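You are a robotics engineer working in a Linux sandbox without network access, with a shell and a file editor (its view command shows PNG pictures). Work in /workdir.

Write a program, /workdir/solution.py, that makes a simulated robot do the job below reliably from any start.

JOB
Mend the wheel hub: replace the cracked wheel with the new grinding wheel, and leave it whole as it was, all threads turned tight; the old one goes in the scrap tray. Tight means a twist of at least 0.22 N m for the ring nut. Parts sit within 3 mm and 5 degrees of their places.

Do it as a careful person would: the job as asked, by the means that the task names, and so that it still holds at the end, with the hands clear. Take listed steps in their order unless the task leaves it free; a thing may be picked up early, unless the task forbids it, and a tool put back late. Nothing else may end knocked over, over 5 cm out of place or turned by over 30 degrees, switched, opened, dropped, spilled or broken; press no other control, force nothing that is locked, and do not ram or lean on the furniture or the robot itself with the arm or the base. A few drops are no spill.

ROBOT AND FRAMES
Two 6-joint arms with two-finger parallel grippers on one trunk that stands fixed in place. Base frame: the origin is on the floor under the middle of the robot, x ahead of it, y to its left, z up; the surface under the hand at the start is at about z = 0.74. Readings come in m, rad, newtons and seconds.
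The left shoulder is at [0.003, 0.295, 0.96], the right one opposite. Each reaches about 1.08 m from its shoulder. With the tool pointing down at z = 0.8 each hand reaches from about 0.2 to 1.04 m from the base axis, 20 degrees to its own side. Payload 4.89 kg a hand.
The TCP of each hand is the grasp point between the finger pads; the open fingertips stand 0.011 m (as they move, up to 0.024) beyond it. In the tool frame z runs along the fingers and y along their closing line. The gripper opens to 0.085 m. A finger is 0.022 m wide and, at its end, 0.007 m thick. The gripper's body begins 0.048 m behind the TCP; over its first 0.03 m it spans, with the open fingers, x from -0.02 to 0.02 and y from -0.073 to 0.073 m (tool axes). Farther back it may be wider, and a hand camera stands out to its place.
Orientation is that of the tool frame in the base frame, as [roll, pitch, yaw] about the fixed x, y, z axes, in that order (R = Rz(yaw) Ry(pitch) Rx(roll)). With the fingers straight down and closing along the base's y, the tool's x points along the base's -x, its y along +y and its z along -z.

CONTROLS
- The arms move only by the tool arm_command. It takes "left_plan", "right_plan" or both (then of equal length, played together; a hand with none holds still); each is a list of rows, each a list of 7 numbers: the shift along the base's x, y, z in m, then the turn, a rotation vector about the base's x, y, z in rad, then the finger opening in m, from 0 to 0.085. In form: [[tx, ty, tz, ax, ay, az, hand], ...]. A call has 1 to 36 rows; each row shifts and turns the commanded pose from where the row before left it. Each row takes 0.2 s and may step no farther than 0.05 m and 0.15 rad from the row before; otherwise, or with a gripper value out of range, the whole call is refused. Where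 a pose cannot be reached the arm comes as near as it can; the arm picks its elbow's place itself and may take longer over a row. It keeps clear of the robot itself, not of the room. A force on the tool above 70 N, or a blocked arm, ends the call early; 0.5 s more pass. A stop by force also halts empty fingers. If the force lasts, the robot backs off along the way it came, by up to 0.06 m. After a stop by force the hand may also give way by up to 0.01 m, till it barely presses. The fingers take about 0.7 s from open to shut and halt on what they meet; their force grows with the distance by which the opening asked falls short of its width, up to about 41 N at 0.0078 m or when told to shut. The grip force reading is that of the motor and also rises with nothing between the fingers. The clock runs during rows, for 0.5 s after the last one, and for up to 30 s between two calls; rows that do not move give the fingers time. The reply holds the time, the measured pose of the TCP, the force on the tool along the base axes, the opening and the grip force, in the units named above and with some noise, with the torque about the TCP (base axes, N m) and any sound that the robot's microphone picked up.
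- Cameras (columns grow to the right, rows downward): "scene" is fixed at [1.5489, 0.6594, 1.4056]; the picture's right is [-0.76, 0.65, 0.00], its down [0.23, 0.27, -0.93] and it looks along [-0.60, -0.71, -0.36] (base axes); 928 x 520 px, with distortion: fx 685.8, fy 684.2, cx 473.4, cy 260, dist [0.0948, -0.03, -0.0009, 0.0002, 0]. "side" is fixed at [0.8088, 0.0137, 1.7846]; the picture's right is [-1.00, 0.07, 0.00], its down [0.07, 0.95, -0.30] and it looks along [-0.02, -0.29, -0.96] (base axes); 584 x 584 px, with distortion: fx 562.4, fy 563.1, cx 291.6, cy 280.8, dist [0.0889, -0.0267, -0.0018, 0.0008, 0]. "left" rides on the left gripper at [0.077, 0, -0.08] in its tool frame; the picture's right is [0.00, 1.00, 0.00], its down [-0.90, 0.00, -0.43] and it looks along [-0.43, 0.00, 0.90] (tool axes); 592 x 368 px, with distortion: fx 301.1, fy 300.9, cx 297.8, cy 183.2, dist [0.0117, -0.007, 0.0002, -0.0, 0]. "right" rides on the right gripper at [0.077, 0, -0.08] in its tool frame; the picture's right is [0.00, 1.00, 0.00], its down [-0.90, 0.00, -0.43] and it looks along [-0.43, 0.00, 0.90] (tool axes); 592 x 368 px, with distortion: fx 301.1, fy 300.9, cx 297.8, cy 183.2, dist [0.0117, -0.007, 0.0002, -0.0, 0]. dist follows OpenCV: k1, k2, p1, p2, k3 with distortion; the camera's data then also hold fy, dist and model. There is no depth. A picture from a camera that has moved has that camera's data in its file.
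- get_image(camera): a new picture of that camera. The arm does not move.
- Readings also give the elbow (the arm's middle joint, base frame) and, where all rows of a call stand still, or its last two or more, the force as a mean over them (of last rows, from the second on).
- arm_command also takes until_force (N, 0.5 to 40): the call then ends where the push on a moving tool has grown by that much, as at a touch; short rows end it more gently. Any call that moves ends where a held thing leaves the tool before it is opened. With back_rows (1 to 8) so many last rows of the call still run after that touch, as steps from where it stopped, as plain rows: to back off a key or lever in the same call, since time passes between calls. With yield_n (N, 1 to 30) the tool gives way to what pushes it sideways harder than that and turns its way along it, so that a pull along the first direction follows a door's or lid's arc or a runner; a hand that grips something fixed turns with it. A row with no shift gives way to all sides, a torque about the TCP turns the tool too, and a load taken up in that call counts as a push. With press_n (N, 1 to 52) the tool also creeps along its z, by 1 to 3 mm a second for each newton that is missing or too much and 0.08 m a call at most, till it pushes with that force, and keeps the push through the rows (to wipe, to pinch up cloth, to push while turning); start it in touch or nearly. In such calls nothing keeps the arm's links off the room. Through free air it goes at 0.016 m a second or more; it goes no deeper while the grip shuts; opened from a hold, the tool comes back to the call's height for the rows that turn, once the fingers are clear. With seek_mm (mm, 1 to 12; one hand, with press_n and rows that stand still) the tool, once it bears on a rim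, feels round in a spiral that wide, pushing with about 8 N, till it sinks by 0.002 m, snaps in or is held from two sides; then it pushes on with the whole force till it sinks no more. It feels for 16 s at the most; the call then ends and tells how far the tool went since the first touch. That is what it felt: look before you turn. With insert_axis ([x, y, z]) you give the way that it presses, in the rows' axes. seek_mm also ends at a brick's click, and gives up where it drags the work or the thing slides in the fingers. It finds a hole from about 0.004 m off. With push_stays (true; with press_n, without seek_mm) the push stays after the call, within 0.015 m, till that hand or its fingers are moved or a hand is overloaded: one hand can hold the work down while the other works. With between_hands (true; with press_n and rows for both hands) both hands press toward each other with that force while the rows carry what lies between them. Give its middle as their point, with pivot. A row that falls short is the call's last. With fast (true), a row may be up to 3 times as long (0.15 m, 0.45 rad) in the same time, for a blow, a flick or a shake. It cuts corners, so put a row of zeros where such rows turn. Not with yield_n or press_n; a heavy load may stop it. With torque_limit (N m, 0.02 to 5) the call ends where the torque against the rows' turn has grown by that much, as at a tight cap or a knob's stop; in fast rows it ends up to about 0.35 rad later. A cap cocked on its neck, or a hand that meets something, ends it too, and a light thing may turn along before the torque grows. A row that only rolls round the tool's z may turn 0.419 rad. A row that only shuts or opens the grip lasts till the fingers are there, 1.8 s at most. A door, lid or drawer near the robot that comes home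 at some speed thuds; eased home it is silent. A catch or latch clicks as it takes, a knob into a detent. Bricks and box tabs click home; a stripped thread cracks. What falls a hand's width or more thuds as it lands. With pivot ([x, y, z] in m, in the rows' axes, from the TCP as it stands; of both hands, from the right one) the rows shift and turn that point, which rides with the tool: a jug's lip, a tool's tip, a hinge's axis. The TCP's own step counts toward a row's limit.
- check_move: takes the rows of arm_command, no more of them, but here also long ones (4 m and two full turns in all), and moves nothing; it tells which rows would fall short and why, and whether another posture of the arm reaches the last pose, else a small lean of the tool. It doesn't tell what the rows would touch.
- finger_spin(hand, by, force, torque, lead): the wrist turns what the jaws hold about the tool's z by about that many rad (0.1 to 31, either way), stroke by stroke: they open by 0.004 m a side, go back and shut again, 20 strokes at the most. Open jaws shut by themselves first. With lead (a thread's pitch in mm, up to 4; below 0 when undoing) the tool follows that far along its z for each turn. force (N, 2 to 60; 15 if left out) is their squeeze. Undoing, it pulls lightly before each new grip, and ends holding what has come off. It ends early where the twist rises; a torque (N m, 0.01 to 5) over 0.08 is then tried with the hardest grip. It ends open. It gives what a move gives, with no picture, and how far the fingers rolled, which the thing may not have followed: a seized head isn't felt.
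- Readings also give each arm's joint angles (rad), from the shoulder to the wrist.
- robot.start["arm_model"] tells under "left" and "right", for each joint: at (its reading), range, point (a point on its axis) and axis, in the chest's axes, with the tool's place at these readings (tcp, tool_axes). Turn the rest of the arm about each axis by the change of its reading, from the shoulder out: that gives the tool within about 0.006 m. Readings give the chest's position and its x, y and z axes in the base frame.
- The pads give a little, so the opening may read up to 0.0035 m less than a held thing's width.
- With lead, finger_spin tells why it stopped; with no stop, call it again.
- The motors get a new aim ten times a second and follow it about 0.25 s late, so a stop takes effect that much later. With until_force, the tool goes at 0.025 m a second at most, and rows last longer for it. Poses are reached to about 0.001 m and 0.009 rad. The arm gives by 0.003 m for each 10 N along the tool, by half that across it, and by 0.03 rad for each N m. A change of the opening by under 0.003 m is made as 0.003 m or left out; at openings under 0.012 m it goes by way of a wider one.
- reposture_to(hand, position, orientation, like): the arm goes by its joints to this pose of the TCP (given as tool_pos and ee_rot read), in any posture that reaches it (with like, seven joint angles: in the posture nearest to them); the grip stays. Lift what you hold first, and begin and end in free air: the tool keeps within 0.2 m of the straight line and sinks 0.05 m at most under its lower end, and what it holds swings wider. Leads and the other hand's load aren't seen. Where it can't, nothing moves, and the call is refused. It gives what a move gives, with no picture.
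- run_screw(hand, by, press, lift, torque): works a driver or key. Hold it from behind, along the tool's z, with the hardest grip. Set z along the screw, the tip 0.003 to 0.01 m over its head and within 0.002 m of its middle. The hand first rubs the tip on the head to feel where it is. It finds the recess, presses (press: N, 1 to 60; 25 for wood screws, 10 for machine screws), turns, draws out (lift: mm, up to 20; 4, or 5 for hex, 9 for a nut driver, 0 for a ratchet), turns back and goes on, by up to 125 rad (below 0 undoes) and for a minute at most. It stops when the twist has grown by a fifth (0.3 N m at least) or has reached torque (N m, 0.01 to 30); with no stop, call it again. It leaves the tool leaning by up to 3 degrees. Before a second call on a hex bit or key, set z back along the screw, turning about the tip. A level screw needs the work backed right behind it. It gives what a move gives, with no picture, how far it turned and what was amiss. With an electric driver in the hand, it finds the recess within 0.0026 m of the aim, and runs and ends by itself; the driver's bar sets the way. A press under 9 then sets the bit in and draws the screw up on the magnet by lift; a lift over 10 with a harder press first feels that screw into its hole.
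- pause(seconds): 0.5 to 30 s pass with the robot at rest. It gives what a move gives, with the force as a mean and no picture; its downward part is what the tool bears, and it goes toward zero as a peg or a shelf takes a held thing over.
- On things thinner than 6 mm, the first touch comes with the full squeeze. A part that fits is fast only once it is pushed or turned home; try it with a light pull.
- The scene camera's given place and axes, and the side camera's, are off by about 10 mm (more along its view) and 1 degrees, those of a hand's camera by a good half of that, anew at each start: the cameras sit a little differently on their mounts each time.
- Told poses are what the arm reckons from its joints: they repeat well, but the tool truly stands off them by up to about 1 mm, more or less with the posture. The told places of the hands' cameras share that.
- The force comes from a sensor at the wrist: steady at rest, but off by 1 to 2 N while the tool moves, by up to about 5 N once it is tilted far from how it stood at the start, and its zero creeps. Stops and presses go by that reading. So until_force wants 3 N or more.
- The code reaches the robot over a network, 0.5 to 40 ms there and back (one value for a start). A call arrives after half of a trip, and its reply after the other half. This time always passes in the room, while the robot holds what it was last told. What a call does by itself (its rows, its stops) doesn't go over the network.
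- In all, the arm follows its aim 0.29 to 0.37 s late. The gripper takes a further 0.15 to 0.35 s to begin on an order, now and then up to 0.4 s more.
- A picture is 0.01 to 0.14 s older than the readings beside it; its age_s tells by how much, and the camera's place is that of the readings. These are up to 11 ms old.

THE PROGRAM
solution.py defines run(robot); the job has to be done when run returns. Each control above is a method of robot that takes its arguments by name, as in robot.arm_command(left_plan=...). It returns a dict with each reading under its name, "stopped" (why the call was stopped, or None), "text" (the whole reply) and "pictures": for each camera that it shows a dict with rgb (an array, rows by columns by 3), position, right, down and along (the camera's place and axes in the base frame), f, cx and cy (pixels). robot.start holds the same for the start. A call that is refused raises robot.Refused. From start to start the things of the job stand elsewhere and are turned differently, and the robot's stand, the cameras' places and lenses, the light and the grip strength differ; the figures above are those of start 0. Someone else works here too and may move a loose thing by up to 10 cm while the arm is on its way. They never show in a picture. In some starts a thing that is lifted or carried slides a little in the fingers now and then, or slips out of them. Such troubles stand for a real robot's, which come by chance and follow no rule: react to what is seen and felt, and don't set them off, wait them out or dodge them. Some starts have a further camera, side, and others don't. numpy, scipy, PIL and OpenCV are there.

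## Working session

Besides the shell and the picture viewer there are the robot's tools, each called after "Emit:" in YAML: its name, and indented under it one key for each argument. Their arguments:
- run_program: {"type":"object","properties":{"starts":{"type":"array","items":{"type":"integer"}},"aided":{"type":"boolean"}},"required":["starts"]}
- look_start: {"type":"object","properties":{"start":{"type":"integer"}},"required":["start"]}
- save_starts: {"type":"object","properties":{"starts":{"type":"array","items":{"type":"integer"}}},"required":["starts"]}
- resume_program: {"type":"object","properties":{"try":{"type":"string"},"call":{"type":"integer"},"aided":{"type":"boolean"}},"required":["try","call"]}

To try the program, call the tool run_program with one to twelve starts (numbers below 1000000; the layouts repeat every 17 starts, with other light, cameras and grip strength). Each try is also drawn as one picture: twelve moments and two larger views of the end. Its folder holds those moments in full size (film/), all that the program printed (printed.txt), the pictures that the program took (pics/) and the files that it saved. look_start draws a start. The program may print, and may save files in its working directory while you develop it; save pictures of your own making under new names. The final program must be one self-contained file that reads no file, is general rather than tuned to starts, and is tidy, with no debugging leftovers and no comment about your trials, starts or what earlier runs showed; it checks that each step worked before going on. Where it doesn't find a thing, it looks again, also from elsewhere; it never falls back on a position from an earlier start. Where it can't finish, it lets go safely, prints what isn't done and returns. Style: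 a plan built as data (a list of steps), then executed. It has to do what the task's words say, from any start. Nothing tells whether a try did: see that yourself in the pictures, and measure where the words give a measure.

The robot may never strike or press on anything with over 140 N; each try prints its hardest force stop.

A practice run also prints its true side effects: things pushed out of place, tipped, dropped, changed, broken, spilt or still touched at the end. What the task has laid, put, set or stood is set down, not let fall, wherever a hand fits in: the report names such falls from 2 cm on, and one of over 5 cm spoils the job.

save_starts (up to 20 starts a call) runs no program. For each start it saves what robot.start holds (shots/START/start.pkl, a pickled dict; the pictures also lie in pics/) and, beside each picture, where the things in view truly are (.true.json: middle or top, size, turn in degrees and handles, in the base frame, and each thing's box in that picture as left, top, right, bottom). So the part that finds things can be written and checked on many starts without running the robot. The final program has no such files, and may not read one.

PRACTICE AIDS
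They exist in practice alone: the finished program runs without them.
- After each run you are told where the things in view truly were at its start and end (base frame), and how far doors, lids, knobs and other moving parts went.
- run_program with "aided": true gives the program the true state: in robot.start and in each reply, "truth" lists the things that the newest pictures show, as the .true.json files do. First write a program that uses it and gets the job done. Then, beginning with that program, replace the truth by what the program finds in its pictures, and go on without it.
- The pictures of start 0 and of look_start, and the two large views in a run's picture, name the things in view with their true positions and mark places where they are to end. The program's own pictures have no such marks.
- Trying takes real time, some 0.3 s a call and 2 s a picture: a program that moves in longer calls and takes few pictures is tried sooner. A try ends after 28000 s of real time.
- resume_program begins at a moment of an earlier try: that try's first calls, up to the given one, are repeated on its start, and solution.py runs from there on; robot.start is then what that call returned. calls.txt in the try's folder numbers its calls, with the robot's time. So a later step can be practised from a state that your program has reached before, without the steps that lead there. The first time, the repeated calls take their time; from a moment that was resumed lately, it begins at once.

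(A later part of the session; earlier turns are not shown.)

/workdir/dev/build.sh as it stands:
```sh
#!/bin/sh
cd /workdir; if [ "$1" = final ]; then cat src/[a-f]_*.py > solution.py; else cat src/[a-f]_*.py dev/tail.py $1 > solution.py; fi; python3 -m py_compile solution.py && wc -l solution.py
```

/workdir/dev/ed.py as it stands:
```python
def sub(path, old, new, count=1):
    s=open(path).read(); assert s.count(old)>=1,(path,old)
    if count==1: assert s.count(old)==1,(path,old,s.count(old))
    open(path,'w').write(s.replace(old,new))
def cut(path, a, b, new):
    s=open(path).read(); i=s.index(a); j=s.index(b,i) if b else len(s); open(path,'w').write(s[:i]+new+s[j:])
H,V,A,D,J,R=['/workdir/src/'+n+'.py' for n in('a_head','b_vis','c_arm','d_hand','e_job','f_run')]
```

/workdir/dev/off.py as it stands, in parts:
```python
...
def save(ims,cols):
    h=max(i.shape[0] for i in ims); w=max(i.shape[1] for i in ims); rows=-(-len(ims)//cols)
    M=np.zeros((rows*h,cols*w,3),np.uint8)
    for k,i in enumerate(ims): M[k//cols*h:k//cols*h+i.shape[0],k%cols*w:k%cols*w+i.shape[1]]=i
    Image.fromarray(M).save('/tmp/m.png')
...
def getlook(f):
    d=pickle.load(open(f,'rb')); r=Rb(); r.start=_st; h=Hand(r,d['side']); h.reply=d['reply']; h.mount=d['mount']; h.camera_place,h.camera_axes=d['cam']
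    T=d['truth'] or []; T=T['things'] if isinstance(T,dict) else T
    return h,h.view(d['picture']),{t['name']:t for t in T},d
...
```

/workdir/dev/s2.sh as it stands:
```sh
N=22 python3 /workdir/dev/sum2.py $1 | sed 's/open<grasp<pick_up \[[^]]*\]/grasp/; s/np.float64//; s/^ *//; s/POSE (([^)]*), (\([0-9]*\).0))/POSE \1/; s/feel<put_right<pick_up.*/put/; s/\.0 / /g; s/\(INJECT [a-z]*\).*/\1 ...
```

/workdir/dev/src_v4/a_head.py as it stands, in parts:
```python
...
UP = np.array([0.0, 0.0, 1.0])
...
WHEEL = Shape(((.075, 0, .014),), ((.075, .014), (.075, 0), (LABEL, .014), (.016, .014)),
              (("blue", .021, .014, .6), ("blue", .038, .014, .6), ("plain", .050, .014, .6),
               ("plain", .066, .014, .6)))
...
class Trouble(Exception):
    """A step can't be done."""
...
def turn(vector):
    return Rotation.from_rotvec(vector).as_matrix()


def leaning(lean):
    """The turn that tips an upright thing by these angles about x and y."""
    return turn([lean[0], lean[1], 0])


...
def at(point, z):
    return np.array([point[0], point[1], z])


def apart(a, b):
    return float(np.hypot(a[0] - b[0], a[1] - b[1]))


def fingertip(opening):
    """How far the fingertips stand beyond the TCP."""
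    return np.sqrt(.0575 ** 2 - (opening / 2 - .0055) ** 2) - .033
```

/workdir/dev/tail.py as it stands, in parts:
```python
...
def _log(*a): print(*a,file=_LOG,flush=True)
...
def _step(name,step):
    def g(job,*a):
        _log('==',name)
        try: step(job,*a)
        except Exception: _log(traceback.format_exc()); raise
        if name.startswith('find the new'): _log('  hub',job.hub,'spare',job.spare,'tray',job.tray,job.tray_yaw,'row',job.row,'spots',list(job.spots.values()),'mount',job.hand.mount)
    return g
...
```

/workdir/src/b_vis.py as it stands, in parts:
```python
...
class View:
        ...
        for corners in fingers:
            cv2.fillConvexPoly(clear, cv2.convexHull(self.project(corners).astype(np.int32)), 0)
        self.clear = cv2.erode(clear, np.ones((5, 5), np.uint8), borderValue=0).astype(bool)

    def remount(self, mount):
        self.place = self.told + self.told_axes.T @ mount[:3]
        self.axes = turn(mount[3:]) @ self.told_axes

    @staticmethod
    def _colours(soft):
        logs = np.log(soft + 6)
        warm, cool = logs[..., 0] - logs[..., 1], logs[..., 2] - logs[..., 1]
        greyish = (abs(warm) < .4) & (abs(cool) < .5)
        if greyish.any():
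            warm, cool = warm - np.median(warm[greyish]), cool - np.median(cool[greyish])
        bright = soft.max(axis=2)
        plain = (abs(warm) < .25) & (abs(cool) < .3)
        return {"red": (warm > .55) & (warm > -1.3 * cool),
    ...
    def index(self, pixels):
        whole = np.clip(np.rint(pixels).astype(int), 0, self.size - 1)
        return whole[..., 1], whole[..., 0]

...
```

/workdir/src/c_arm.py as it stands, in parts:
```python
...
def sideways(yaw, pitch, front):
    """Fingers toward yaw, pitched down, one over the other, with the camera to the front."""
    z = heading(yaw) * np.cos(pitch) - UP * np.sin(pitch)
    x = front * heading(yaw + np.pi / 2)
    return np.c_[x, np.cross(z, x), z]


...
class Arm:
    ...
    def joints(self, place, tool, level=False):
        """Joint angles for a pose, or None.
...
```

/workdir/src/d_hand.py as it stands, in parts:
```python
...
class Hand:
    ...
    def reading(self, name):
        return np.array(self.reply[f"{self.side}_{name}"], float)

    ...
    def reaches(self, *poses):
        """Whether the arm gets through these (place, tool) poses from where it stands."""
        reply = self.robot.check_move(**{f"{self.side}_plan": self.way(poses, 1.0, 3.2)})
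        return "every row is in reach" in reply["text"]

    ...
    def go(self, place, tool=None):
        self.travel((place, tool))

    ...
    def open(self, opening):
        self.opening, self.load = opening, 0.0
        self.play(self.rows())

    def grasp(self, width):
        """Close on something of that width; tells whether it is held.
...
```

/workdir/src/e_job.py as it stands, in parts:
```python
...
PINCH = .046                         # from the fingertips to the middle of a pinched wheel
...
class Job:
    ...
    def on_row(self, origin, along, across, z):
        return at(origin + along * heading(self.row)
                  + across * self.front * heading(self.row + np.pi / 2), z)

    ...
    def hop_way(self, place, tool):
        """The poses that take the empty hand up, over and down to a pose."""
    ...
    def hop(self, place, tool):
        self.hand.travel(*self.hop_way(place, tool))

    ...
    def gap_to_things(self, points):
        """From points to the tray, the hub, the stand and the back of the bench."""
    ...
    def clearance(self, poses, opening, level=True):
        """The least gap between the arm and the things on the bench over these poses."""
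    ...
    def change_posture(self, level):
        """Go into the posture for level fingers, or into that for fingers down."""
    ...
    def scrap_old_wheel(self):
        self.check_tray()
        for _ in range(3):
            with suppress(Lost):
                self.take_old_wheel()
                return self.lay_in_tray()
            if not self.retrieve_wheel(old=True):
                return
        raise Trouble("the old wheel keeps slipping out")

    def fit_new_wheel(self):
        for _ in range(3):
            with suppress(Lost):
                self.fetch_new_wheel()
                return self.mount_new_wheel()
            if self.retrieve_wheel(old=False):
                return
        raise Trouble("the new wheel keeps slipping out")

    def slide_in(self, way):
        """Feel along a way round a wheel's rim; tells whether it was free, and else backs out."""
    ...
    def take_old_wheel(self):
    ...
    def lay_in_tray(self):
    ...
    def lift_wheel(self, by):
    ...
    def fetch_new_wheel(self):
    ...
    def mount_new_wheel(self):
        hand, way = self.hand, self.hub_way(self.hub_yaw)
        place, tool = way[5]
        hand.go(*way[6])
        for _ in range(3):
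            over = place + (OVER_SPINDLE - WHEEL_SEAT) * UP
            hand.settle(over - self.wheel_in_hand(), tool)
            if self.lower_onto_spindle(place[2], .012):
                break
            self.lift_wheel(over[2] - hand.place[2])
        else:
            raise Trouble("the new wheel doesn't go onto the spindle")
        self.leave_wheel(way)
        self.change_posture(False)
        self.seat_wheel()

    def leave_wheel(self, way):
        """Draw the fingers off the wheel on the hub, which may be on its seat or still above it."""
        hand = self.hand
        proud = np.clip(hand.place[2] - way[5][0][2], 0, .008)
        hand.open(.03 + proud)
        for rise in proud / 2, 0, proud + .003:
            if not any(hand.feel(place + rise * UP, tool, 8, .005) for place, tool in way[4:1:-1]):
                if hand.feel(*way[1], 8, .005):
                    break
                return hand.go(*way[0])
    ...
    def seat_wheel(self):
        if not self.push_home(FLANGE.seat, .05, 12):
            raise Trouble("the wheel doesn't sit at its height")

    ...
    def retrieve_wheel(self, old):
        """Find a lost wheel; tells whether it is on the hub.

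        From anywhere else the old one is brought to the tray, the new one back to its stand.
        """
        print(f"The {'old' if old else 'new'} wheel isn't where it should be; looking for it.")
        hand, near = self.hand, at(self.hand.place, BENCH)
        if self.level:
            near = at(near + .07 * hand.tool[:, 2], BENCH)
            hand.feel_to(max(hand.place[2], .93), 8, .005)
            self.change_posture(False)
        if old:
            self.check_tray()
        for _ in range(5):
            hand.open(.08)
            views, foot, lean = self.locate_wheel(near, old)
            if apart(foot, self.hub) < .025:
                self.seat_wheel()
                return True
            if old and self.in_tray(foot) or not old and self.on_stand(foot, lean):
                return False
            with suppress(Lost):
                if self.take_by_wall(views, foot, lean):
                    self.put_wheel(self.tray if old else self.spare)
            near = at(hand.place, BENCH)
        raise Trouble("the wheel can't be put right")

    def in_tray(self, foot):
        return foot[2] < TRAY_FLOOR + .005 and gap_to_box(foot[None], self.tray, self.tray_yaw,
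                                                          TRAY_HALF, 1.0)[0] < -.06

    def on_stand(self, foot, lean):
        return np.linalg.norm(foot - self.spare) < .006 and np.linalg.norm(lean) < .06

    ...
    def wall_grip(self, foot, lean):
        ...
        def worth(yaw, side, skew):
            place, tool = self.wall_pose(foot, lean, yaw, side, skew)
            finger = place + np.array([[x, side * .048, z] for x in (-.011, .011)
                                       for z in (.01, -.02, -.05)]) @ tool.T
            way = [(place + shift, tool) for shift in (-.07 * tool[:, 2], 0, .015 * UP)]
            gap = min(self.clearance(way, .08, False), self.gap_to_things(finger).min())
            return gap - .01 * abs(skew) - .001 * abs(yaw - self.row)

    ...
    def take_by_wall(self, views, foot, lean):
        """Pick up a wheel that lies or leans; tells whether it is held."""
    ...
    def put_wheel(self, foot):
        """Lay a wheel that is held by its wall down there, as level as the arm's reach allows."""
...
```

```bash
cd /workdir && python3 dev/sum.py 038 | cut -c1-200 | grep -v NOREACH | head -60; awk '/== put the new wheel/{on=1} on' runs/038_start30/log.txt | grep -v "^   fit\|^   search" | sed 's/; outer fla.*//; s/np.float64//g; s/array//g' | cut -c1-330 | head -50
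```

```text
## 038_start12
  WHEEL SLIDE [-0.0011  0.0009  0.    ] true [ 0.801 -0.289  0.915]
  put the new wheel on SEEK4 354.6 ['[-0.0001, 0.0012, -0.0008]']
  set the nut on the thread refind
## 038_start19
  unscrew the nut refind
  unscrew the nut refind
  WHEEL SLIDE [ 0.001  -0.0007 -0.    ] true [ 0.802 -0.241  0.916]
## 038_start30
  WHEEL AT [ 0.987  -0.2705  0.815 ] tilt 90.1 new [ 0.987 -0.27   0.815]t90 old [ 0.608 -0.296  0.751]t0
  put the new wheel on 363.6 travel<hop<take_by_wall            p=[ 0.9324 -0.1955  0.9018] F=[-1.7, 1.8, 1.6] Tz=-0.11 w=0.0799 STOP  ['t ['the right forearm leant on something, up to 68 N',  'stoppe
  <run_path>.Trouble: the hand was stopped on its way
## 038_start32
  WHEEL SLIDE [ 0.  0. -0.] true [0.806 0.258 0.916]
## 038_start33
  WHEEL SLIDE [ 0.0016 -0.0012 -0.    ] true [ 0.802 -0.291  0.917]
## 038_start34
  WHEEL SLIDE [ 0.0002 -0.0001 -0.    ] true [ 0.851 -0.291  0.917]
  put the new wheel on SEEK4 359.9 ['[0.002, 0.0031, -0.0013]']
  put the flange on refind
  put the flange on refind
## 038_start35
  WHEEL SLIDE [ 0.002  -0.0014 -0.    ] true [ 0.854 -0.24   0.917]
## 038_start36
  WHEEL SLIDE [ 0.0002 -0.0001 -0.    ] true [ 0.8   -0.241  0.917]
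  put the new wheel on SEEK4 340.1 ['[0.0014, 0.0024, -0.0007]']
  put the washer on refind
  put the washer on 463.1 feel<feel_to<put_right             p=[ 0.4203 -0.3749  0.8133] F=[0.0, 0.6, -0.6] Tz=-0.07 w=0.0393 STOP {'un ['stopped in row 10 (right hand): the held thing left the tool; 
  put the washer on refind
  set the nut on the thread refind
## 038_start37
  WHEEL SLIDE [0.0008 0.0001 0.    ] true [0.809 0.255 0.916]
  put the new wheel on SEEK4 358.3 ['[-0.0002, -0.0026, -0.0011]']
## 038_start38
  WHEEL SLIDE [-0.0002  0.0001 -0.    ] true [ 0.801 -0.241  0.917]
## 038_start4
  unscrew the nut 167.1 feel<feel_to<lift_off              p=[ 0.7999 -0.2397  0.9198] F=[-0.2, 0.1, -0.8] Tz=-0.01 w=0.0309 STOP {'u ['stopped in row 6 (right hand): the held thing left the tool; the
  unscrew the nut refind
  WHEEL SLIDE [ 0.0002 -0.0001 -0.    ] true [ 0.801 -0.239  0.917]
  put the new wheel on SEEK4 384.6 ['[-0.0046, -0.0069, -0.0015]']
## 038_start6
  WHEEL SLIDE [ 0.0014 -0.0012 -0.    ] true [ 0.802 -0.343  0.917]
  put the new wheel on SEEK4 375.4 ['[0.0005, 0.0012, -0.0013]']
  put the washer on refind
== put the new wheel on
301.4 open<fetch_new_wheel<fit_new_wheel p=[ 0.5607 -0.2602  0.9293] F=[-1.3, 0.2, 0.0] Tz=0.06 w=0.0349   
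  WAY reach the new wheel -26.0 (8,) 0.012
304.3 travel<go<face_new_wheel           p=[ 0.9227 -0.2066  0.9607] F=[-2.2, 2.0, 1.8] Tz=-0.14 w=0.0349   
LOOK 10 face_new_wheel fetch_new_wheel
   T grinding  [1.09, -0.28, 0.807] t0
306.1 travel<go<face_new_wheel           p=[ 1.0074 -0.2068  0.9   ] F=[-2.4, 2.0, 1.7] Tz=-0.11 w=0.0349   
LOOK 11 face_new_wheel fetch_new_wheel
   T grinding  [1.09, -0.28, 0.807] t0
307.4 travel<go<settle                   p=[ 1.0067 -0.2061  0.9012] F=[-1.9, 1.6, 1.0] Tz=-0.08 w=0.0349   
308.5 travel<go<settle                   p=[ 1.0068 -0.2061  0.9002] F=[-2.2, 1.3, 1.5] Tz=-0.03 w=0.0349   
312.6 feel<slide_in<fetch_new_wheel      p=[ 1.0068 -0.2064  0.8181] F=[-1.7, 1.8, 1.6] Tz=-0.14 w=0.0349  {'until_force': 8} 
314.3 feel<slide_in<fetch_new_wheel      p=[ 1.0144 -0.228   0.8168] F=[-1.7, 2.2, 1.0] Tz=-0.18 w=0.0349  {'until_force': 8} 
315.9 feel<slide_in<fetch_new_wheel      p=[ 1.0219 -0.2504  0.8126] F=[-2.0, 2.3, 1.8] Tz=-0.17 w=0.0349  {'until_force': 8} 
317.2 open<fetch_new_wheel<fit_new_wheel p=[ 1.0217 -0.2502  0.8123] F=[-2.8, 2.6, 0.6] Tz=-0.18 w=0.022   
319.3 fetch_new_wheel<fit_new_wheel<g    p=[ 1.0222 -0.2507  0.8191] F=[-2.3, 1.9, -0.4] Tz=-0.13 w=0.014   
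320.2 open<grasp<fetch_new_wheel         p=[ 1.0222 -0.2507  0.819 ] F=[-2.1, 1.7, -0.6] Tz=-0.1 w=0.014   
321.9 feel<feel_to<lift_wheel            p=[ 1.0218 -0.2506  0.841 ] F=[-2.0, 1.6, -4.1] Tz=-0.11 w=0.014  {'until_force': 15} 
324.8 travel<go<fetch_new_wheel          p=[ 0.962  -0.252   0.9218] F=[-2.2, 1.9, 1.3] Tz=-0.13 w=0.0   
325.9 feel<feel_to<retrieve_wheel        p=[ 0.9619 -0.2519  0.9303] F=[-2.6, 2.0, 0.7] Tz=-0.11 w=0.0  {'until_force': 8} 
328.3 travel<change_posture<retrieve_wheel p=[ 0.7499 -0.2941  1.0501] F=[-1.7, 2.1, 1.8] Tz=-0.3 w=0.0   
334.2 open<retrieve_wheel<fit_new_wheel  p=[ 0.5499 -0.3012  1.0501] F=[0.3, 1.2, -0.2] Tz=0.0 w=0.0799   
337.7 travel<hop<look_down               p=[ 0.9548 -0.2901  1.0201] F=[-0.9, 0.4, 0.6] Tz=-0.02 w=0.0799   
LOOK 12 look_down locate_wheel
   T grinding  [0.987, -0.27, 0.815] t90
343.1 travel<hop<look_down               p=[ 0.9548 -0.2899  1.0204] F=[-0.3, 0.4, 0.4] Tz=-0.01 w=0.0799   
LOOK 13 look_down locate_wheel
   T grinding  [0.987, -0.27, 0.815] t90
349.2 travel<hop<look_down               p=[ 0.8495 -0.2901  1.0205] F=[0.9, 0.4, 0.4] Tz=0.0 w=0.0799   
LOOK 14 look_down locate_wheel
   T grinding  [0.987, -0.27, 0.815] t90
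354.6 travel<hop<look_down               p=[ 0.8494 -0.2901  1.0205] F=[0.7, 0.5, -0.3] Tz=-0.01 w=0.0799   
LOOK 15 look_down locate_wheel
   T grinding  [0.987, -0.27, 0.815] t90
  WHEEL AT [ 0.987  -0.2705  0.815 ] tilt 90.1
358.4 travel<go<take_by_wall             p=[ 0.8065 -0.3032  0.9993] F=[1.0, 0.8, 0.3] Tz=0.01 w=0.0799   
363.6 travel<hop<take_by_wall            p=[ 0.9324 -0.1955  0.9018] F=[-1.7, 1.8, 1.6] Tz=-0.11 w=0.0799 STOP  ['the right forearm leant on something, up to 68 N', 'stops so far: 1', 'stopped in row 19 (right hand): the arm was blocked (forearm on something outside); the commanded pose is now the measured one']
Traceback (most recent call last):
  File "solution.py", line 1911, in g
    try: step(job,*a)
         ~~~~^^^^^^^^
  File "solution.py", line 1527, in fit_new_wheel
    if self.retrieve_wheel(old=False):
       ~~~~~~~~~~~~~~~~~~~^^^^^^^^^^^
  File "solution.py", line 1692, in retrieve_wheel
    if self.take_by_wall(views, foot, lean):
       ~~~~~~~~~~~~~~~~~^^^^^^^^^^^^^^^^^^^
  File "solution.py", line 1752, in take_by_wall
    self.hop(place + back, tool)
    ~~~~~~~~^^^^^^^^^^^^^^^^^^^^
```

View /workdir/runs/038_start30/film.png

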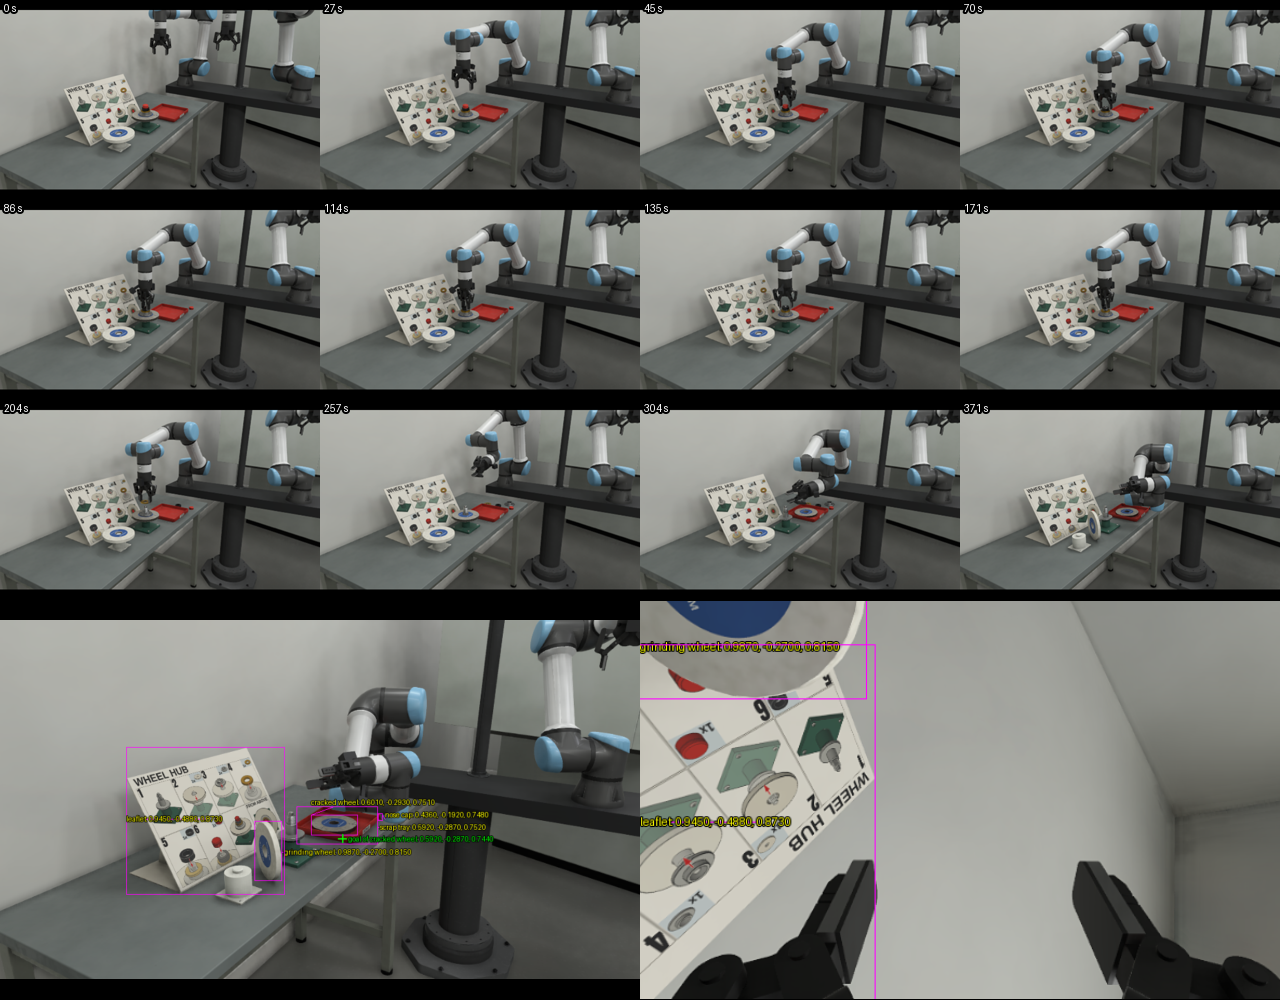

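```bash
cd /workdir/dev && rm -f /tmp/m.png && python3 - <<'E'
from off import *
save([np.asarray(getlook(f'/workdir/runs/038_start30/look{n}.pkl')[3]['picture']['rgb'])[...,:3] for n in (12,13,14,15)],2)
E
cat x_drop.py; cd ..; grep -l "wheel isn't where" runs/0{20,21,22,26,31,38}_*/printed.txt
```

```text
# ---- fault injection: drop each wheel once
import random
_rng=random.Random(); _done=set(); _travel=Hand.travel
def travel(self,*poses):
    who=[sys._getframe(k).f_code.co_name for k in (1,2)]
    key='old' if 'lay_in_tray' in who else 'new' if 'mount_new_wheel' in who or 'fetch_new_wheel' in who else None
    if key and key not in _done and self.load==WHEEL.height and ('fetch_new_wheel' not in who or _rng.random()<.35):
        _done.add(key); f=_rng.uniform(0,1)
        p,t=between([(self.place,self.tool),poses[-1]],20)[int(f*20)]
        _travel(self,(p,t)); self.play(self.way([(at(self.place,_rng.choice([.835,self.place[2]-.005])),None)],.005,.1),until_force=3)
        _log('INJECT',key,who,round(f,2),self.place)
        self.load=0; d=0
        for d in (.05,.035,.02,.01,0):
            q=self.arm.joints(self.place-d*self.tool[:,2],self.tool,True)
            if q is not None and abs(q[5])<2.64: break
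        self.opening=.045; self.play(self.rows(-d*self.tool[:,2],count=3)+self.rows(count=5))
        self.play(self.rows(.02*self.tool[:,0],count=4),until_force=8)
        self.load=WHEEL.height; self.opening=0; self.play(self.rows(count=2))
    return _travel(self,*poses)
Hand.travel=travel
PLAN=PLAN[:9]
runs/038_start30/printed.txt
```

View /tmp/m.png

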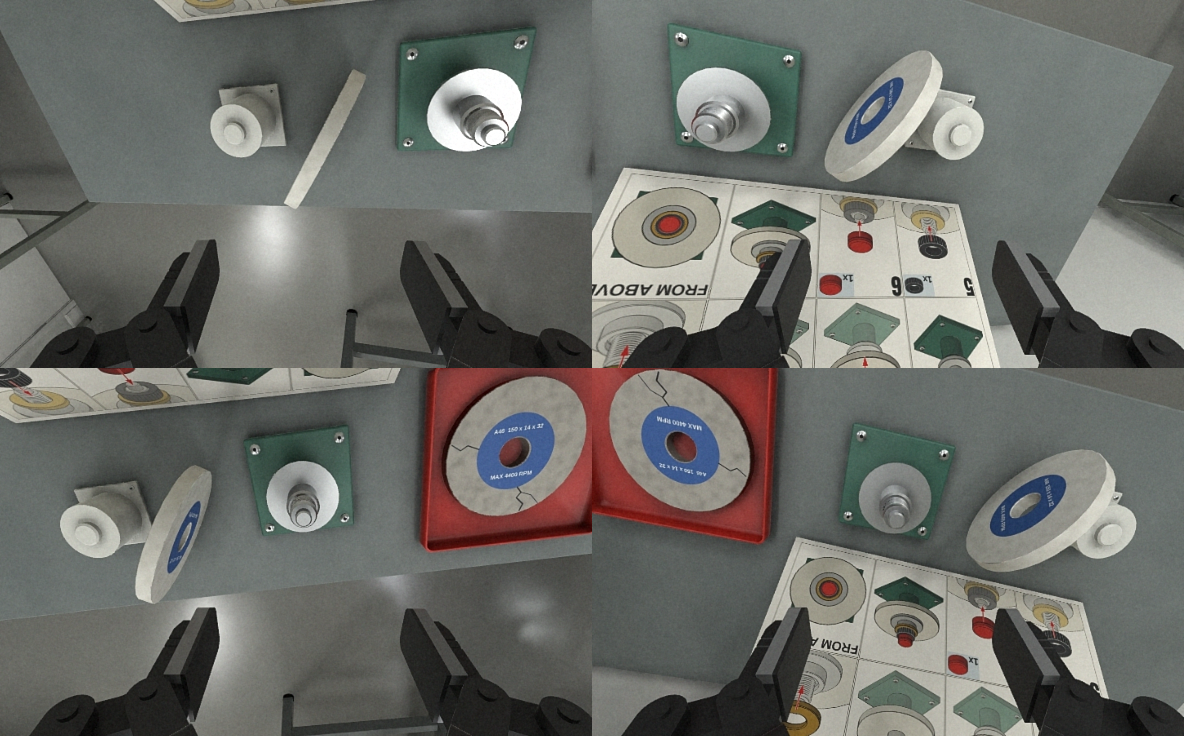

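```bash
cd /workdir && cat > /tmp/e.py <<'E'
import sys; sys.path.insert(0,'/workdir/dev')
from ed import *
sub(J,'''                self.take_old_wheel()
                return self.lay_in_tray()
            if not self.retrieve_wheel(old=True):
                return
''','''                if not self.hand.load:
                    self.take_old_wheel()
                return self.lay_in_tray()
            if self.retrieve_wheel(old=True):
                return
''')
sub(J,'''                self.fetch_new_wheel()
                return self.mount_new_wheel()
''','''                if not self.hand.load:
                    self.fetch_new_wheel()
                return self.mount_new_wheel()
''')
sub(J,'''        """Find a lost wheel; tells whether it is on the hub.

        From anywhere else the old one is brought to the tray, the new one back to its stand.
        """''','''        """Find a lost wheel; tells whether it is where it is to end.

        If not, it is afterwards where it was at first, or pinched in the level fingers.
        """''')
sub(J,'''                self.seat_wheel()
                return True
            if old and self.in_tray(foot) or not old and self.on_stand(foot, lean):
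                return False
            with suppress(Lost):
                if self.take_by_wall(views, foot, lean):
                    self.put_wheel(self.tray if old else self.spare)
''','''                self.seat_wheel()
                return not old
            if self.in_tray(foot) if old else self.on_stand(foot, lean):
                return old
            with suppress(Lost):
                if leaning(lean)[2, 2] < .6:
                    if self.take_by_rim(foot, lean):
                        return False
                elif self.take_by_wall(views, foot, lean):
                    self.put_wheel(self.tray if old else self.spare)
''')
sub(J,'''    @staticmethod
    def wall_pose(''','''    def take_by_rim(self, foot, lean):
        """Pinch a wheel that stands on its edge and bring it level; tells whether it is held."""
        hand, normal = self.hand, leaning(lean)[:, 2]
        middle, downhill = foot + WHEEL.height / 2 * normal, normal[2] * normal - UP
        hand.open(.04)
        for side, slant in product((1, -1), (0, .25, -.25, .5, -.5, .75, -.75)):
            y = side * self.front * normal
            z = turn(slant * normal) @ downhill / np.linalg.norm(downhill)
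            tool = np.c_[np.cross(y, z), y, z]
            way = [(middle - (PINCH + fingertip(WHEEL.height) + back) * z, tool) for back in (.06, 0)]
            if self.clearance(way, .04, False) > 0 and hand.reaches(*self.hop_way(*way[0]), way[1]):
                break
        else:
            raise Trouble("the hand can't get at the wheel's rim")
        self.hop(*way[0])
        if not (self.slide_in(way) and hand.grasp(WHEEL.height)):
            hand.open(.04)
            hand.go(*way[0])
            return False
        self.lift_wheel(.03)
        hand.go(at(self.hub + .1 * (hand.place - self.hub) / apart(hand.place, self.hub), 1.05))
        self.change_posture(True)
        return True

    @staticmethod
    def wall_pose(''')
sub(J,'''            gap = min(self.clearance(way, .08, False), self.gap_to_things(finger).min())
''','''            gap = self.clearance(way, .08, False)
            gap = min(gap, 4 * gap, self.gap_to_things(finger).min())
''')
E
python3 /tmp/e.py; awk 'length>100{print FILENAME":"FNR": "$0}' src/*.py; grep -n "32[0-9]\.[0-9]" runs/038_start30/calls.txt | cut -c1-150 | head; grep "^  hub" runs/038_start30/log.txt; grep "WAY reach the hub\|find_tray" runs/038_start30/log.txt | tail -4; ls dev
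```

```text
src/e_job.py:950:             way = [(middle - (PINCH + fingertip(WHEEL.height) + back) * z, tool) for back in (.06, 0)]
216:216 320.2 s arm_command
217:217 320.2 s check_move
218:218 321.9 s arm_command
219:219 321.9 s check_move
220:220 323.5 s arm_command
221:221 324.8 s pause
222:222 324.8 s check_move
223:223 325.9 s arm_command
224:224 326.0 s check_move
225:225 326.0 s check_move
  hub [ 0.8501 -0.2906  0.81  ] spare [ 1.0912 -0.2808  0.8   ] tray [ 0.6012 -0.2913  0.744 ] 0.0 row 0.03414279751448989 spots [array([ 0.4353, -0.1931,  0.74  ]), array([ 0.4353, -0.2931,  0.74  ]), array([ 0.4353, -0.3811,  0.74  ]), array([ 0.3593, -0.2411,  0.74  ])] mount [-0.006  -0.0024 -0.0312  0.0005 -0.0091  0.0079]
   find_tray [np.float64(0.9928), array([ 0.5997, -0.2908,  0.744 ]), np.float64(0.0)]
  WAY reach the hub's wheel -41.0 () 0.0112
  WAY reach the hub's wheel -41.0 () 0.0112
   find_tray [np.float64(0.7611), array([ 0.5982, -0.2893,  0.744 ]), np.float64(0.0)]
build.sh
e1.py
e10.py
e11.py
e12.py
e2.py
e3.py
e4.py
e5.py
e6.py
e7.py
e8.py
e9.py
ed.py
kin.py
kin0.py
lib0.py
lib1.py
mont.py
off.py
plan0.py
plan1.py
plan2.py
s2.sh
src_v1
src_v2
src_v3
src_v4
sum.py
sum2.py
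t1.py
t10.py
t11.py
t12.py
t13.py
t14.py
t15.py
t16.py
t17.py
t18.py
t19.py
t2.py
t20.py
t21.py
t22.py
t23.py
t3.py
t4.py
t5.py
t6.py
t7.py
t8.py
t9.py
tail.py
x_back.py
x_body.py
x_drop.py
x_flip.py
x_look.py
x_rim.py
```

```bash
cd /workdir && python3 - <<'E'
import sys; sys.path.insert(0,'/workdir/dev')
from ed import *
sub(J,'''            way = [(middle - (PINCH + fingertip(WHEEL.height) + back) * z, tool) for back in (.06, 0)]
''','''            place = middle - (PINCH + fingertip(WHEEL.height)) * z
            way = [(place - .06 * z, tool), (place, tool)]
''')
E
cat > dev/x_res.py <<'E'

# ---- resume shim
_run=run
def run(robot):
    global PLAN
    print(list(robot.start.keys()), list(robot.start.get('pictures',{})))
    if 'left' not in robot.start.get('pictures',{}):
        robot.start['pictures']={s:robot.get_image(camera=s)['pictures'][s] for s in('left','right')}
    def restore(job):
        job.hand=job.hands[1]; job.level=True
        job.hub=np.array([.8501,-.2906,.81]); job.spare=np.array([1.0905,-.2803,.8]); job.tray=np.array([.5982,-.2893,.744]); job.row=.0341428; job.front=1
        job.hub_yaw=job.row-np.radians(41); job.hand.mount=np.array([-0.006,-0.0024,-0.0312,0.0005,-0.0091,0.0079])
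        job.retrieve_wheel(old=False)
    PLAN=[('restore',_step('restore',restore)),PLAN[8]]
    _run(robot)
E
dev/build.sh dev/x_res.py
```

```text
1961 solution.py
```

Emit:
resume_program:
  try: "038_start30"
  call: 221
  aided: true

```text
start 30: the program ran to its end; ended at 406 s after 84 calls; force stops 0; side effects: none; picture: runs/039_start30/film.png
truly, at the start (base frame, m): grinding wheel middle [1.09, -0.28, 0.807], turned -180.0 degrees; outer flange middle [0.85, -0.29, 0.834], turned -180.0 degrees; thrust washer middle [0.85, -0.29, 0.847], turned -180.0 degrees; ring nut middle [0.85, -0.29, 0.857], turned -180.0 degrees; nose cap middle [0.85, -0.29, 0.873], turned -180.0 degrees; cracked wheel middle [0.85, -0.29, 0.817], turned -180.0 degrees; hub tray top [0.6, -0.29, 0.744], turned -180.0 degrees; scrap tray middle [0.6, -0.29, 0.752], turned -180.0 degrees
truly, at the end (base frame, m): grinding wheel middle [0.394, -0.46, 0.75], turned -161.0 degrees; outer flange middle [0.36, -0.24, 0.75], turned 180.0 degrees; thrust washer middle [0.436, -0.379, 0.743], turned 178.0 degrees; ring nut middle [0.437, -0.293, 0.747], turned 106.0 degrees; nose cap middle [0.436, -0.192, 0.748], turned -180.0 degrees; cracked wheel middle [0.608, -0.296, 0.751], turned -180.0 degrees; hub tray top [0.6, -0.29, 0.744], turned -180.0 degrees; scrap tray middle [0.6, -0.29, 0.752], turned -180.0 degrees
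['stopped', 'text', 't', 'left_tool_pos', 'left_ee_rot', 'left_contact_force', 'left_mean force', 'left_torque', 'left_width', 'left_grasp_force', 'left_joint angles', 'left_elbow', 'right_tool_pos', 'right_ee_rot', 'right_contact_force', 'right_mean force', 'right_torque', 'right_width', 'right_grasp_force', 'right_joint angles', 'right_elbow', 'chest position', 'chest axes', 'truth', 'pictures', 'arm_model'] []
The new wheel isn't where it should be; looking for it.
Couldn't restore: the arm can't change its posture.
Not done: restore; put the new wheel on.
```

```bash
cd /workdir && grep -v "^   fit\|^   search" runs/039_start30/log.txt | sed 's/; outer fla.*//; s/np.float64//g; s/array//g' | cut -c1-250 | tail -42; tail -32 runs/039_start30/calls.txt | cut -c1-200
```

```text
   T grinding  [0.987, -0.27, 0.815] t90
  WHEEL AT [ 0.9857 -0.2686  0.8175] tilt 90.7
357.5 open<take_by_rim<retrieve_wheel    p=[ 0.8503 -0.2912  1.0205] F=[0.3, 0.2, 0.1] Tz=-0.01 w=0.04   
362.6 travel<hop<take_by_rim             p=[ 0.9677 -0.2945  0.9444] F=[0.0, 0.7, 1.0] Tz=-0.03 w=0.04   
363.7 travel<go<settle                   p=[ 0.9681 -0.2955  0.9434] F=[0.0, -0.3, 0.6] Tz=0.01 w=0.04   
364.8 travel<go<settle                   p=[ 0.9682 -0.2953  0.9443] F=[0.3, 0.0, 0.7] Tz=0.02 w=0.04   
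365.9 travel<go<settle                   p=[ 0.9674 -0.2958  0.9436] F=[0.2, 0.9, 0.4] Tz=-0.01 w=0.04   
368.9 feel<slide_in<take_by_rim          p=[ 0.9763 -0.2825  0.8868] F=[0.6, 0.1, 1.0] Tz=0.01 w=0.04  {'until_force': 8} 
370.4 open<grasp<take_by_rim             p=[ 0.9764 -0.2826  0.8865] F=[0.0, -0.1, 0.4] Tz=0.0 w=0.014   
372.5 feel<feel_to<lift_wheel            p=[ 0.976  -0.2824  0.916 ] F=[0.5, 0.1, -5.2] Tz=-0.02 w=0.014  {'until_force': 15} 
374.6 travel<go<take_by_rim              p=[ 0.9497 -0.2842  1.0499] F=[0.3, 0.0, -5.4] Tz=-0.01 w=0.014   
378.9 travel<change_posture<take_by_rim  p=[ 0.5494 -0.3001  1.0507] F=[0.6, 0.3, -5.8] Tz=0.02 w=0.014   
381.1 travel<change_posture<take_by_rim  p=[ 0.6507 -0.2974  1.0492] F=[0.3, 0.2, -5.3] Tz=-0.01 w=0.014   
383.8 travel<change_posture<take_by_rim  p=[ 0.4706 -0.3038  1.0498] F=[1.0, 0.5, -5.1] Tz=-0.01 w=0.014   
Traceback (most recent call last):
  File "solution.py", line 1942, in g
    try: step(job,*a)
         ~~~~^^^^^^^^
  File "solution.py", line 1959, in restore
    job.retrieve_wheel(old=False)
    ~~~~~~~~~~~~~~~~~~^^^^^^^^^^^
  File "solution.py", line 1695, in retrieve_wheel
    if self.take_by_rim(foot, lean):
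       ~~~~~~~~~~~~~~~~^^^^^^^^^^^^
  File "solution.py", line 1744, in take_by_rim
    self.change_posture(True)
    ~~~~~~~~~~~~~~~~~~~^^^^^^
  File "solution.py", line 1500, in change_posture
    raise Trouble("the arm can't change its posture")
<run_path>.Trouble: the arm can't change its posture

385.9 feel<feel_to<let_go                p=[ 0.471  -0.3042  1.0309] F=[0.3, 0.8, -4.6] Tz=0.0 w=0.014  {'until_force': 4} 
388.0 feel<feel_to<let_go                p=[ 0.4712 -0.3043  1.0102] F=[0.2, 0.1, -5.0] Tz=-0.01 w=0.014  {'until_force': 4} 
390.1 feel<feel_to<let_go                p=[ 0.4704 -0.304   0.9899] F=[0.2, 0.2, -4.8] Tz=0.01 w=0.014  {'until_force': 4} 
392.1 feel<feel_to<let_go                p=[ 0.471  -0.3041  0.9697] F=[0.6, 0.8, -5.0] Tz=0.03 w=0.014  {'until_force': 4} 
394.2 feel<feel_to<let_go                p=[ 0.4713 -0.3042  0.9489] F=[0.8, 0.5, -5.4] Tz=0.02 w=0.014  {'until_force': 4} 
396.3 feel<feel_to<let_go                p=[ 0.4704 -0.3045  0.9288] F=[0.5, 0.3, -4.5] Tz=0.01 w=0.014  {'until_force': 4} 
398.4 feel<feel_to<let_go                p=[ 0.4706 -0.3048  0.9087] F=[-0.2, -0.1, -5.3] Tz=0.0 w=0.014  {'until_force': 4} 
399.5 feel<feel_to<let_go                p=[ 0.4706 -0.3048  0.9071] F=[0.2, 0.2, -4.9] Tz=0.0 w=0.014 STOP {'until_force': 4} 
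400.8 open<let_go<run                    p=[ 0.4701 -0.3038  0.907 ] F=[0.7, 0.6, 0.0] Tz=0.01 w=0.0281   
403.2 feel<let_go<run                    p=[ 0.4705 -0.3042  0.9466] F=[0.0, 0.6, -0.3] Tz=-0.01 w=0.0281  {'until_force': 6} 
406.1 feel<feel_to<let_go                p=[ 0.4701 -0.304   1.0004] F=[0.5, 0.3, -0.5] Tz=0.0 w=0.0281  {'until_force': 6} 
259 372.5 s check_move
260 374.6 s arm_command
261 374.6 s check_move
262 374.6 s check_move
263 378.9 s arm_command
264 378.9 s check_move
265 379.0 s check_move
266 381.1 s arm_command
267 381.1 s check_move
268 381.1 s check_move
269 383.8 s arm_command
270 383.8 s check_move
271 385.9 s arm_command
272 385.9 s check_move
273 388.0 s arm_command
274 388.0 s check_move
275 390.1 s arm_command
276 390.1 s check_move
277 392.1 s arm_command
278 392.1 s check_move
279 394.2 s arm_command
280 394.2 s check_move
281 396.3 s arm_command
282 396.3 s check_move
283 398.4 s arm_command
284 398.4 s check_move
285 399.5 s arm_command
286 400.8 s arm_command
287 400.8 s check_move
288 403.2 s arm_command
289 403.2 s check_move
290 406.1 s arm_command
```

View /workdir/runs/039_start30/film.png

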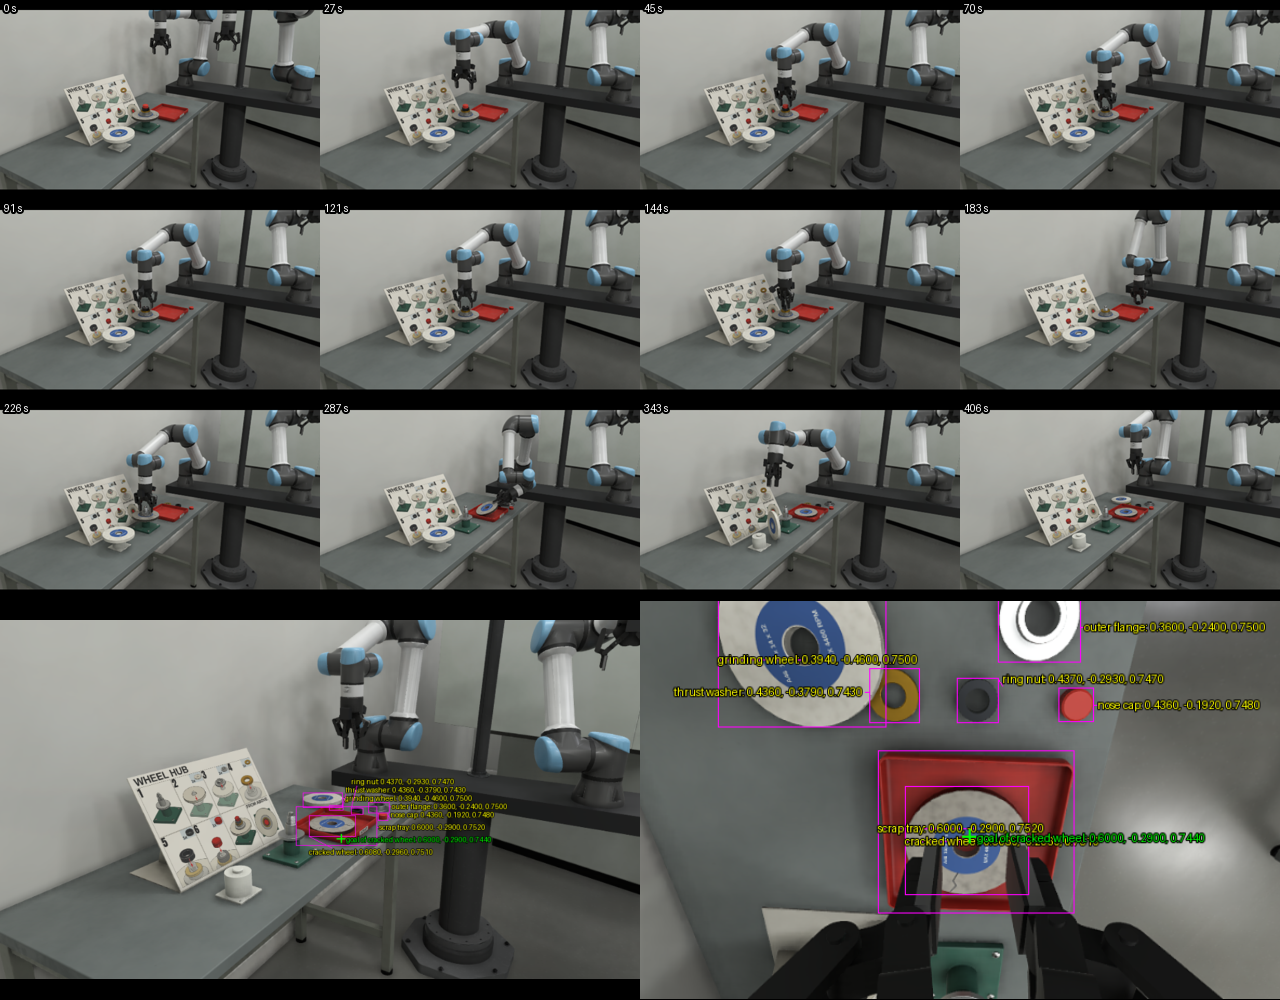

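```bash
cd /workdir && cat >> dev/x_res.py <<'E'
_run2=run
def run(robot):
    f=robot.reposture_to
    def g(**k):
        try: return f(**k)
        except robot.Refused as e: _log('REFUSED',np.round(k['position'],2),np.round(k['like'],2),str(e)[:400]); raise
    robot.reposture_to=g
    _run2(robot)
E
dev/build.sh dev/x_res.py
```

```text
1969 solution.py
```

Emit:
resume_program:
  try: "038_start30"
  call: 221
  aided: true

```text
start 30: the program ran to its end; ended at 428 s after 100 calls; force stops 0; side effects: hub wheel is still touched; picture: runs/040_start30/film.png
truly, at the start (base frame, m): grinding wheel middle [1.09, -0.28, 0.807], turned -180.0 degrees; outer flange middle [0.85, -0.29, 0.834], turned -180.0 degrees; thrust washer middle [0.85, -0.29, 0.847], turned -180.0 degrees; ring nut middle [0.85, -0.29, 0.857], turned -180.0 degrees; nose cap middle [0.85, -0.29, 0.873], turned -180.0 degrees; cracked wheel middle [0.85, -0.29, 0.817], turned -180.0 degrees; hub tray top [0.6, -0.29, 0.744], turned -180.0 degrees; scrap tray middle [0.6, -0.29, 0.752], turned -180.0 degrees
truly, at the end (base frame, m): grinding wheel middle [0.233, -0.303, 0.813], turned 0.0 degrees; outer flange middle [0.36, -0.24, 0.75], turned 180.0 degrees; thrust washer middle [0.436, -0.38, 0.743], turned 177.0 degrees; ring nut middle [0.437, -0.293, 0.747], turned 106.0 degrees; nose cap middle [0.436, -0.192, 0.748], turned -180.0 degrees; cracked wheel middle [0.608, -0.296, 0.751], turned -180.0 degrees; hub tray top [0.6, -0.29, 0.744], turned -180.0 degrees; scrap tray middle [0.6, -0.29, 0.752], turned -180.0 degrees
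['stopped', 'text', 't', 'left_tool_pos', 'left_ee_rot', 'left_contact_force', 'left_mean force', 'left_torque', 'left_width', 'left_grasp_force', 'left_joint angles', 'left_elbow', 'right_tool_pos', 'right_ee_rot', 'right_contact_force', 'right_mean force', 'right_torque', 'right_width', 'right_grasp_force', 'right_joint angles', 'right_elbow', 'chest position', 'chest axes', 'truth', 'pictures', 'arm_model'] []
The new wheel isn't where it should be; looking for it.
Couldn't restore: the arm can't change its posture.
Not done: restore; put the new wheel on.
```

```bash
cd /workdir && grep REFUSED runs/040_start30/log.txt | head -8 | cut -c1-500
```

```text
REFUSED [ 0.75 -0.29  1.05] [-0.04  0.28  0.    1.75  0.26 -1.5  -1.58] it found no way there; nothing moved
REFUSED [ 0.75 -0.29  1.05] [ 0.07  0.32  0.    1.7   0.24 -1.8  -1.52] it found no way there; nothing moved
REFUSED [ 0.75 -0.29  1.05] [ 0.16  0.39  0.    1.6   0.19 -2.08 -1.46] it found no way there; nothing moved
REFUSED [ 0.75 -0.29  1.05] [ 0.23  0.48  0.    1.46  0.09 -2.35 -1.37] it found no way there; nothing moved
REFUSED [ 0.75 -0.29  1.05] [ 0.28  0.61  0.    1.27 -0.08 -2.59 -1.24] it found no way there; nothing moved
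REFUSED [ 0.75 -0.29  1.05] [-0.04  0.28  0.    1.75  0.26 -1.5  -1.58] it found no way there; nothing moved
REFUSED [ 0.75 -0.29  1.05] [ 0.07  0.32  0.    1.7   0.24 -1.8  -1.52] it found no way there; nothing moved
REFUSED [ 0.75 -0.29  1.05] [ 0.16  0.39  0.    1.6   0.19 -2.08 -1.46] it found no way there; nothing moved
```

```bash
cd /workdir && grep -n "" runs/039_start30/calls.txt | sed -n 260,264p; cat > dev/x_res2.py <<'E'

def run(robot):
    robot.start['pictures']={s:robot.get_image(camera=s)['pictures'][s] for s in('left','right')}
    job=Job(robot); hand=job.hand=job.hands[1]; hand.opening=0; hand.load=.014
    job.hub=np.array([.8501,-.2906,.81]); job.row=.0341428; job.front=1
    print(hand.reading('joint angles'),hand.place)
    def tr(p,t,like):
        try: r=robot.reposture_to(hand='right',position=list(map(float,p)),orientation=Rotation.from_matrix(t).as_euler('xyz').tolist(),like=like.tolist()); hand.reply=r; print('OK',hand.reading('joint angles'),hand.width,r['t']); return True
        except robot.Refused as e: return False
    for z in (1.05,1.15):
      for back in (.1,.2,.3):
        for slant in (0,.4,.8,-.4,-.8,-1.2):
          for pitch in (.2,0,-.3):
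            p,t=job.on_row(job.hub,-back,0,z),sideways(job.row-slant,pitch,1)
            j=hand.arm.joints(p,t,True)
            if j is not None and tr(p,t,j): print(z,back,slant,pitch); return
    print('none')
E
dev/build.sh dev/x_res2.py
```

```text
260:260 374.6 s arm_command
261:261 374.6 s check_move
262:262 374.6 s check_move
263:263 378.9 s arm_command
264:264 378.9 s check_move
1963 solution.py
```

Emit:
resume_program:
  try: "039_start30"
  call: 263
  aided: true

```text
start 30: the program ran to its end; ended at 381 s after 45 calls; force stops 0; side effects: hub wheel is still touched; picture: runs/041_start30/film.png
truly, at the start (base frame, m): grinding wheel middle [1.09, -0.28, 0.807], turned -180.0 degrees; outer flange middle [0.85, -0.29, 0.834], turned -180.0 degrees; thrust washer middle [0.85, -0.29, 0.847], turned -180.0 degrees; ring nut middle [0.85, -0.29, 0.857], turned -180.0 degrees; nose cap middle [0.85, -0.29, 0.873], turned -180.0 degrees; cracked wheel middle [0.85, -0.29, 0.817], turned -180.0 degrees; hub tray top [0.6, -0.29, 0.744], turned -180.0 degrees; scrap tray middle [0.6, -0.29, 0.752], turned -180.0 degrees
truly, at the end (base frame, m): grinding wheel middle [0.574, -0.224, 1.031], turned -118.0 degrees; outer flange middle [0.36, -0.24, 0.75], turned 180.0 degrees; thrust washer middle [0.436, -0.38, 0.743], turned 177.0 degrees; ring nut middle [0.437, -0.293, 0.747], turned 106.0 degrees; nose cap middle [0.436, -0.192, 0.748], turned -180.0 degrees; cracked wheel middle [0.608, -0.296, 0.751], turned -180.0 degrees; hub tray top [0.6, -0.29, 0.744], turned -180.0 degrees; scrap tray middle [0.6, -0.29, 0.752], turned -180.0 degrees
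[-0.028  0.012  0.     1.798  1.808  1.574 -0.061] [ 0.5495 -0.3003  1.0503]
OK [-0.571  0.01   0.     2.128  1.323  0.314 -0.841] 0.014 381.4
1.05 0.3 -1.2 0.2
```

```bash
cd /workdir && python3 - <<'E'
s=open('dev/x_res2.py').read()
i=s.index('    for z in (1.05')
s=s[:i]+'''    for slant in (-1.4,-1.2,-1.0,-.8,-.6,-.4,0,.4):
        p,t=job.on_row(job.hub,-.3,0,1.05),sideways(job.row-slant,.2,1)
        j=hand.arm.joints(p,t,True)
        print(slant,j, j is not None and tr(p,t,j))
'''
open('dev/x_res2.py','w').write(s)
E
dev/build.sh dev/x_res2.py
```

```text
1959 solution.py
```

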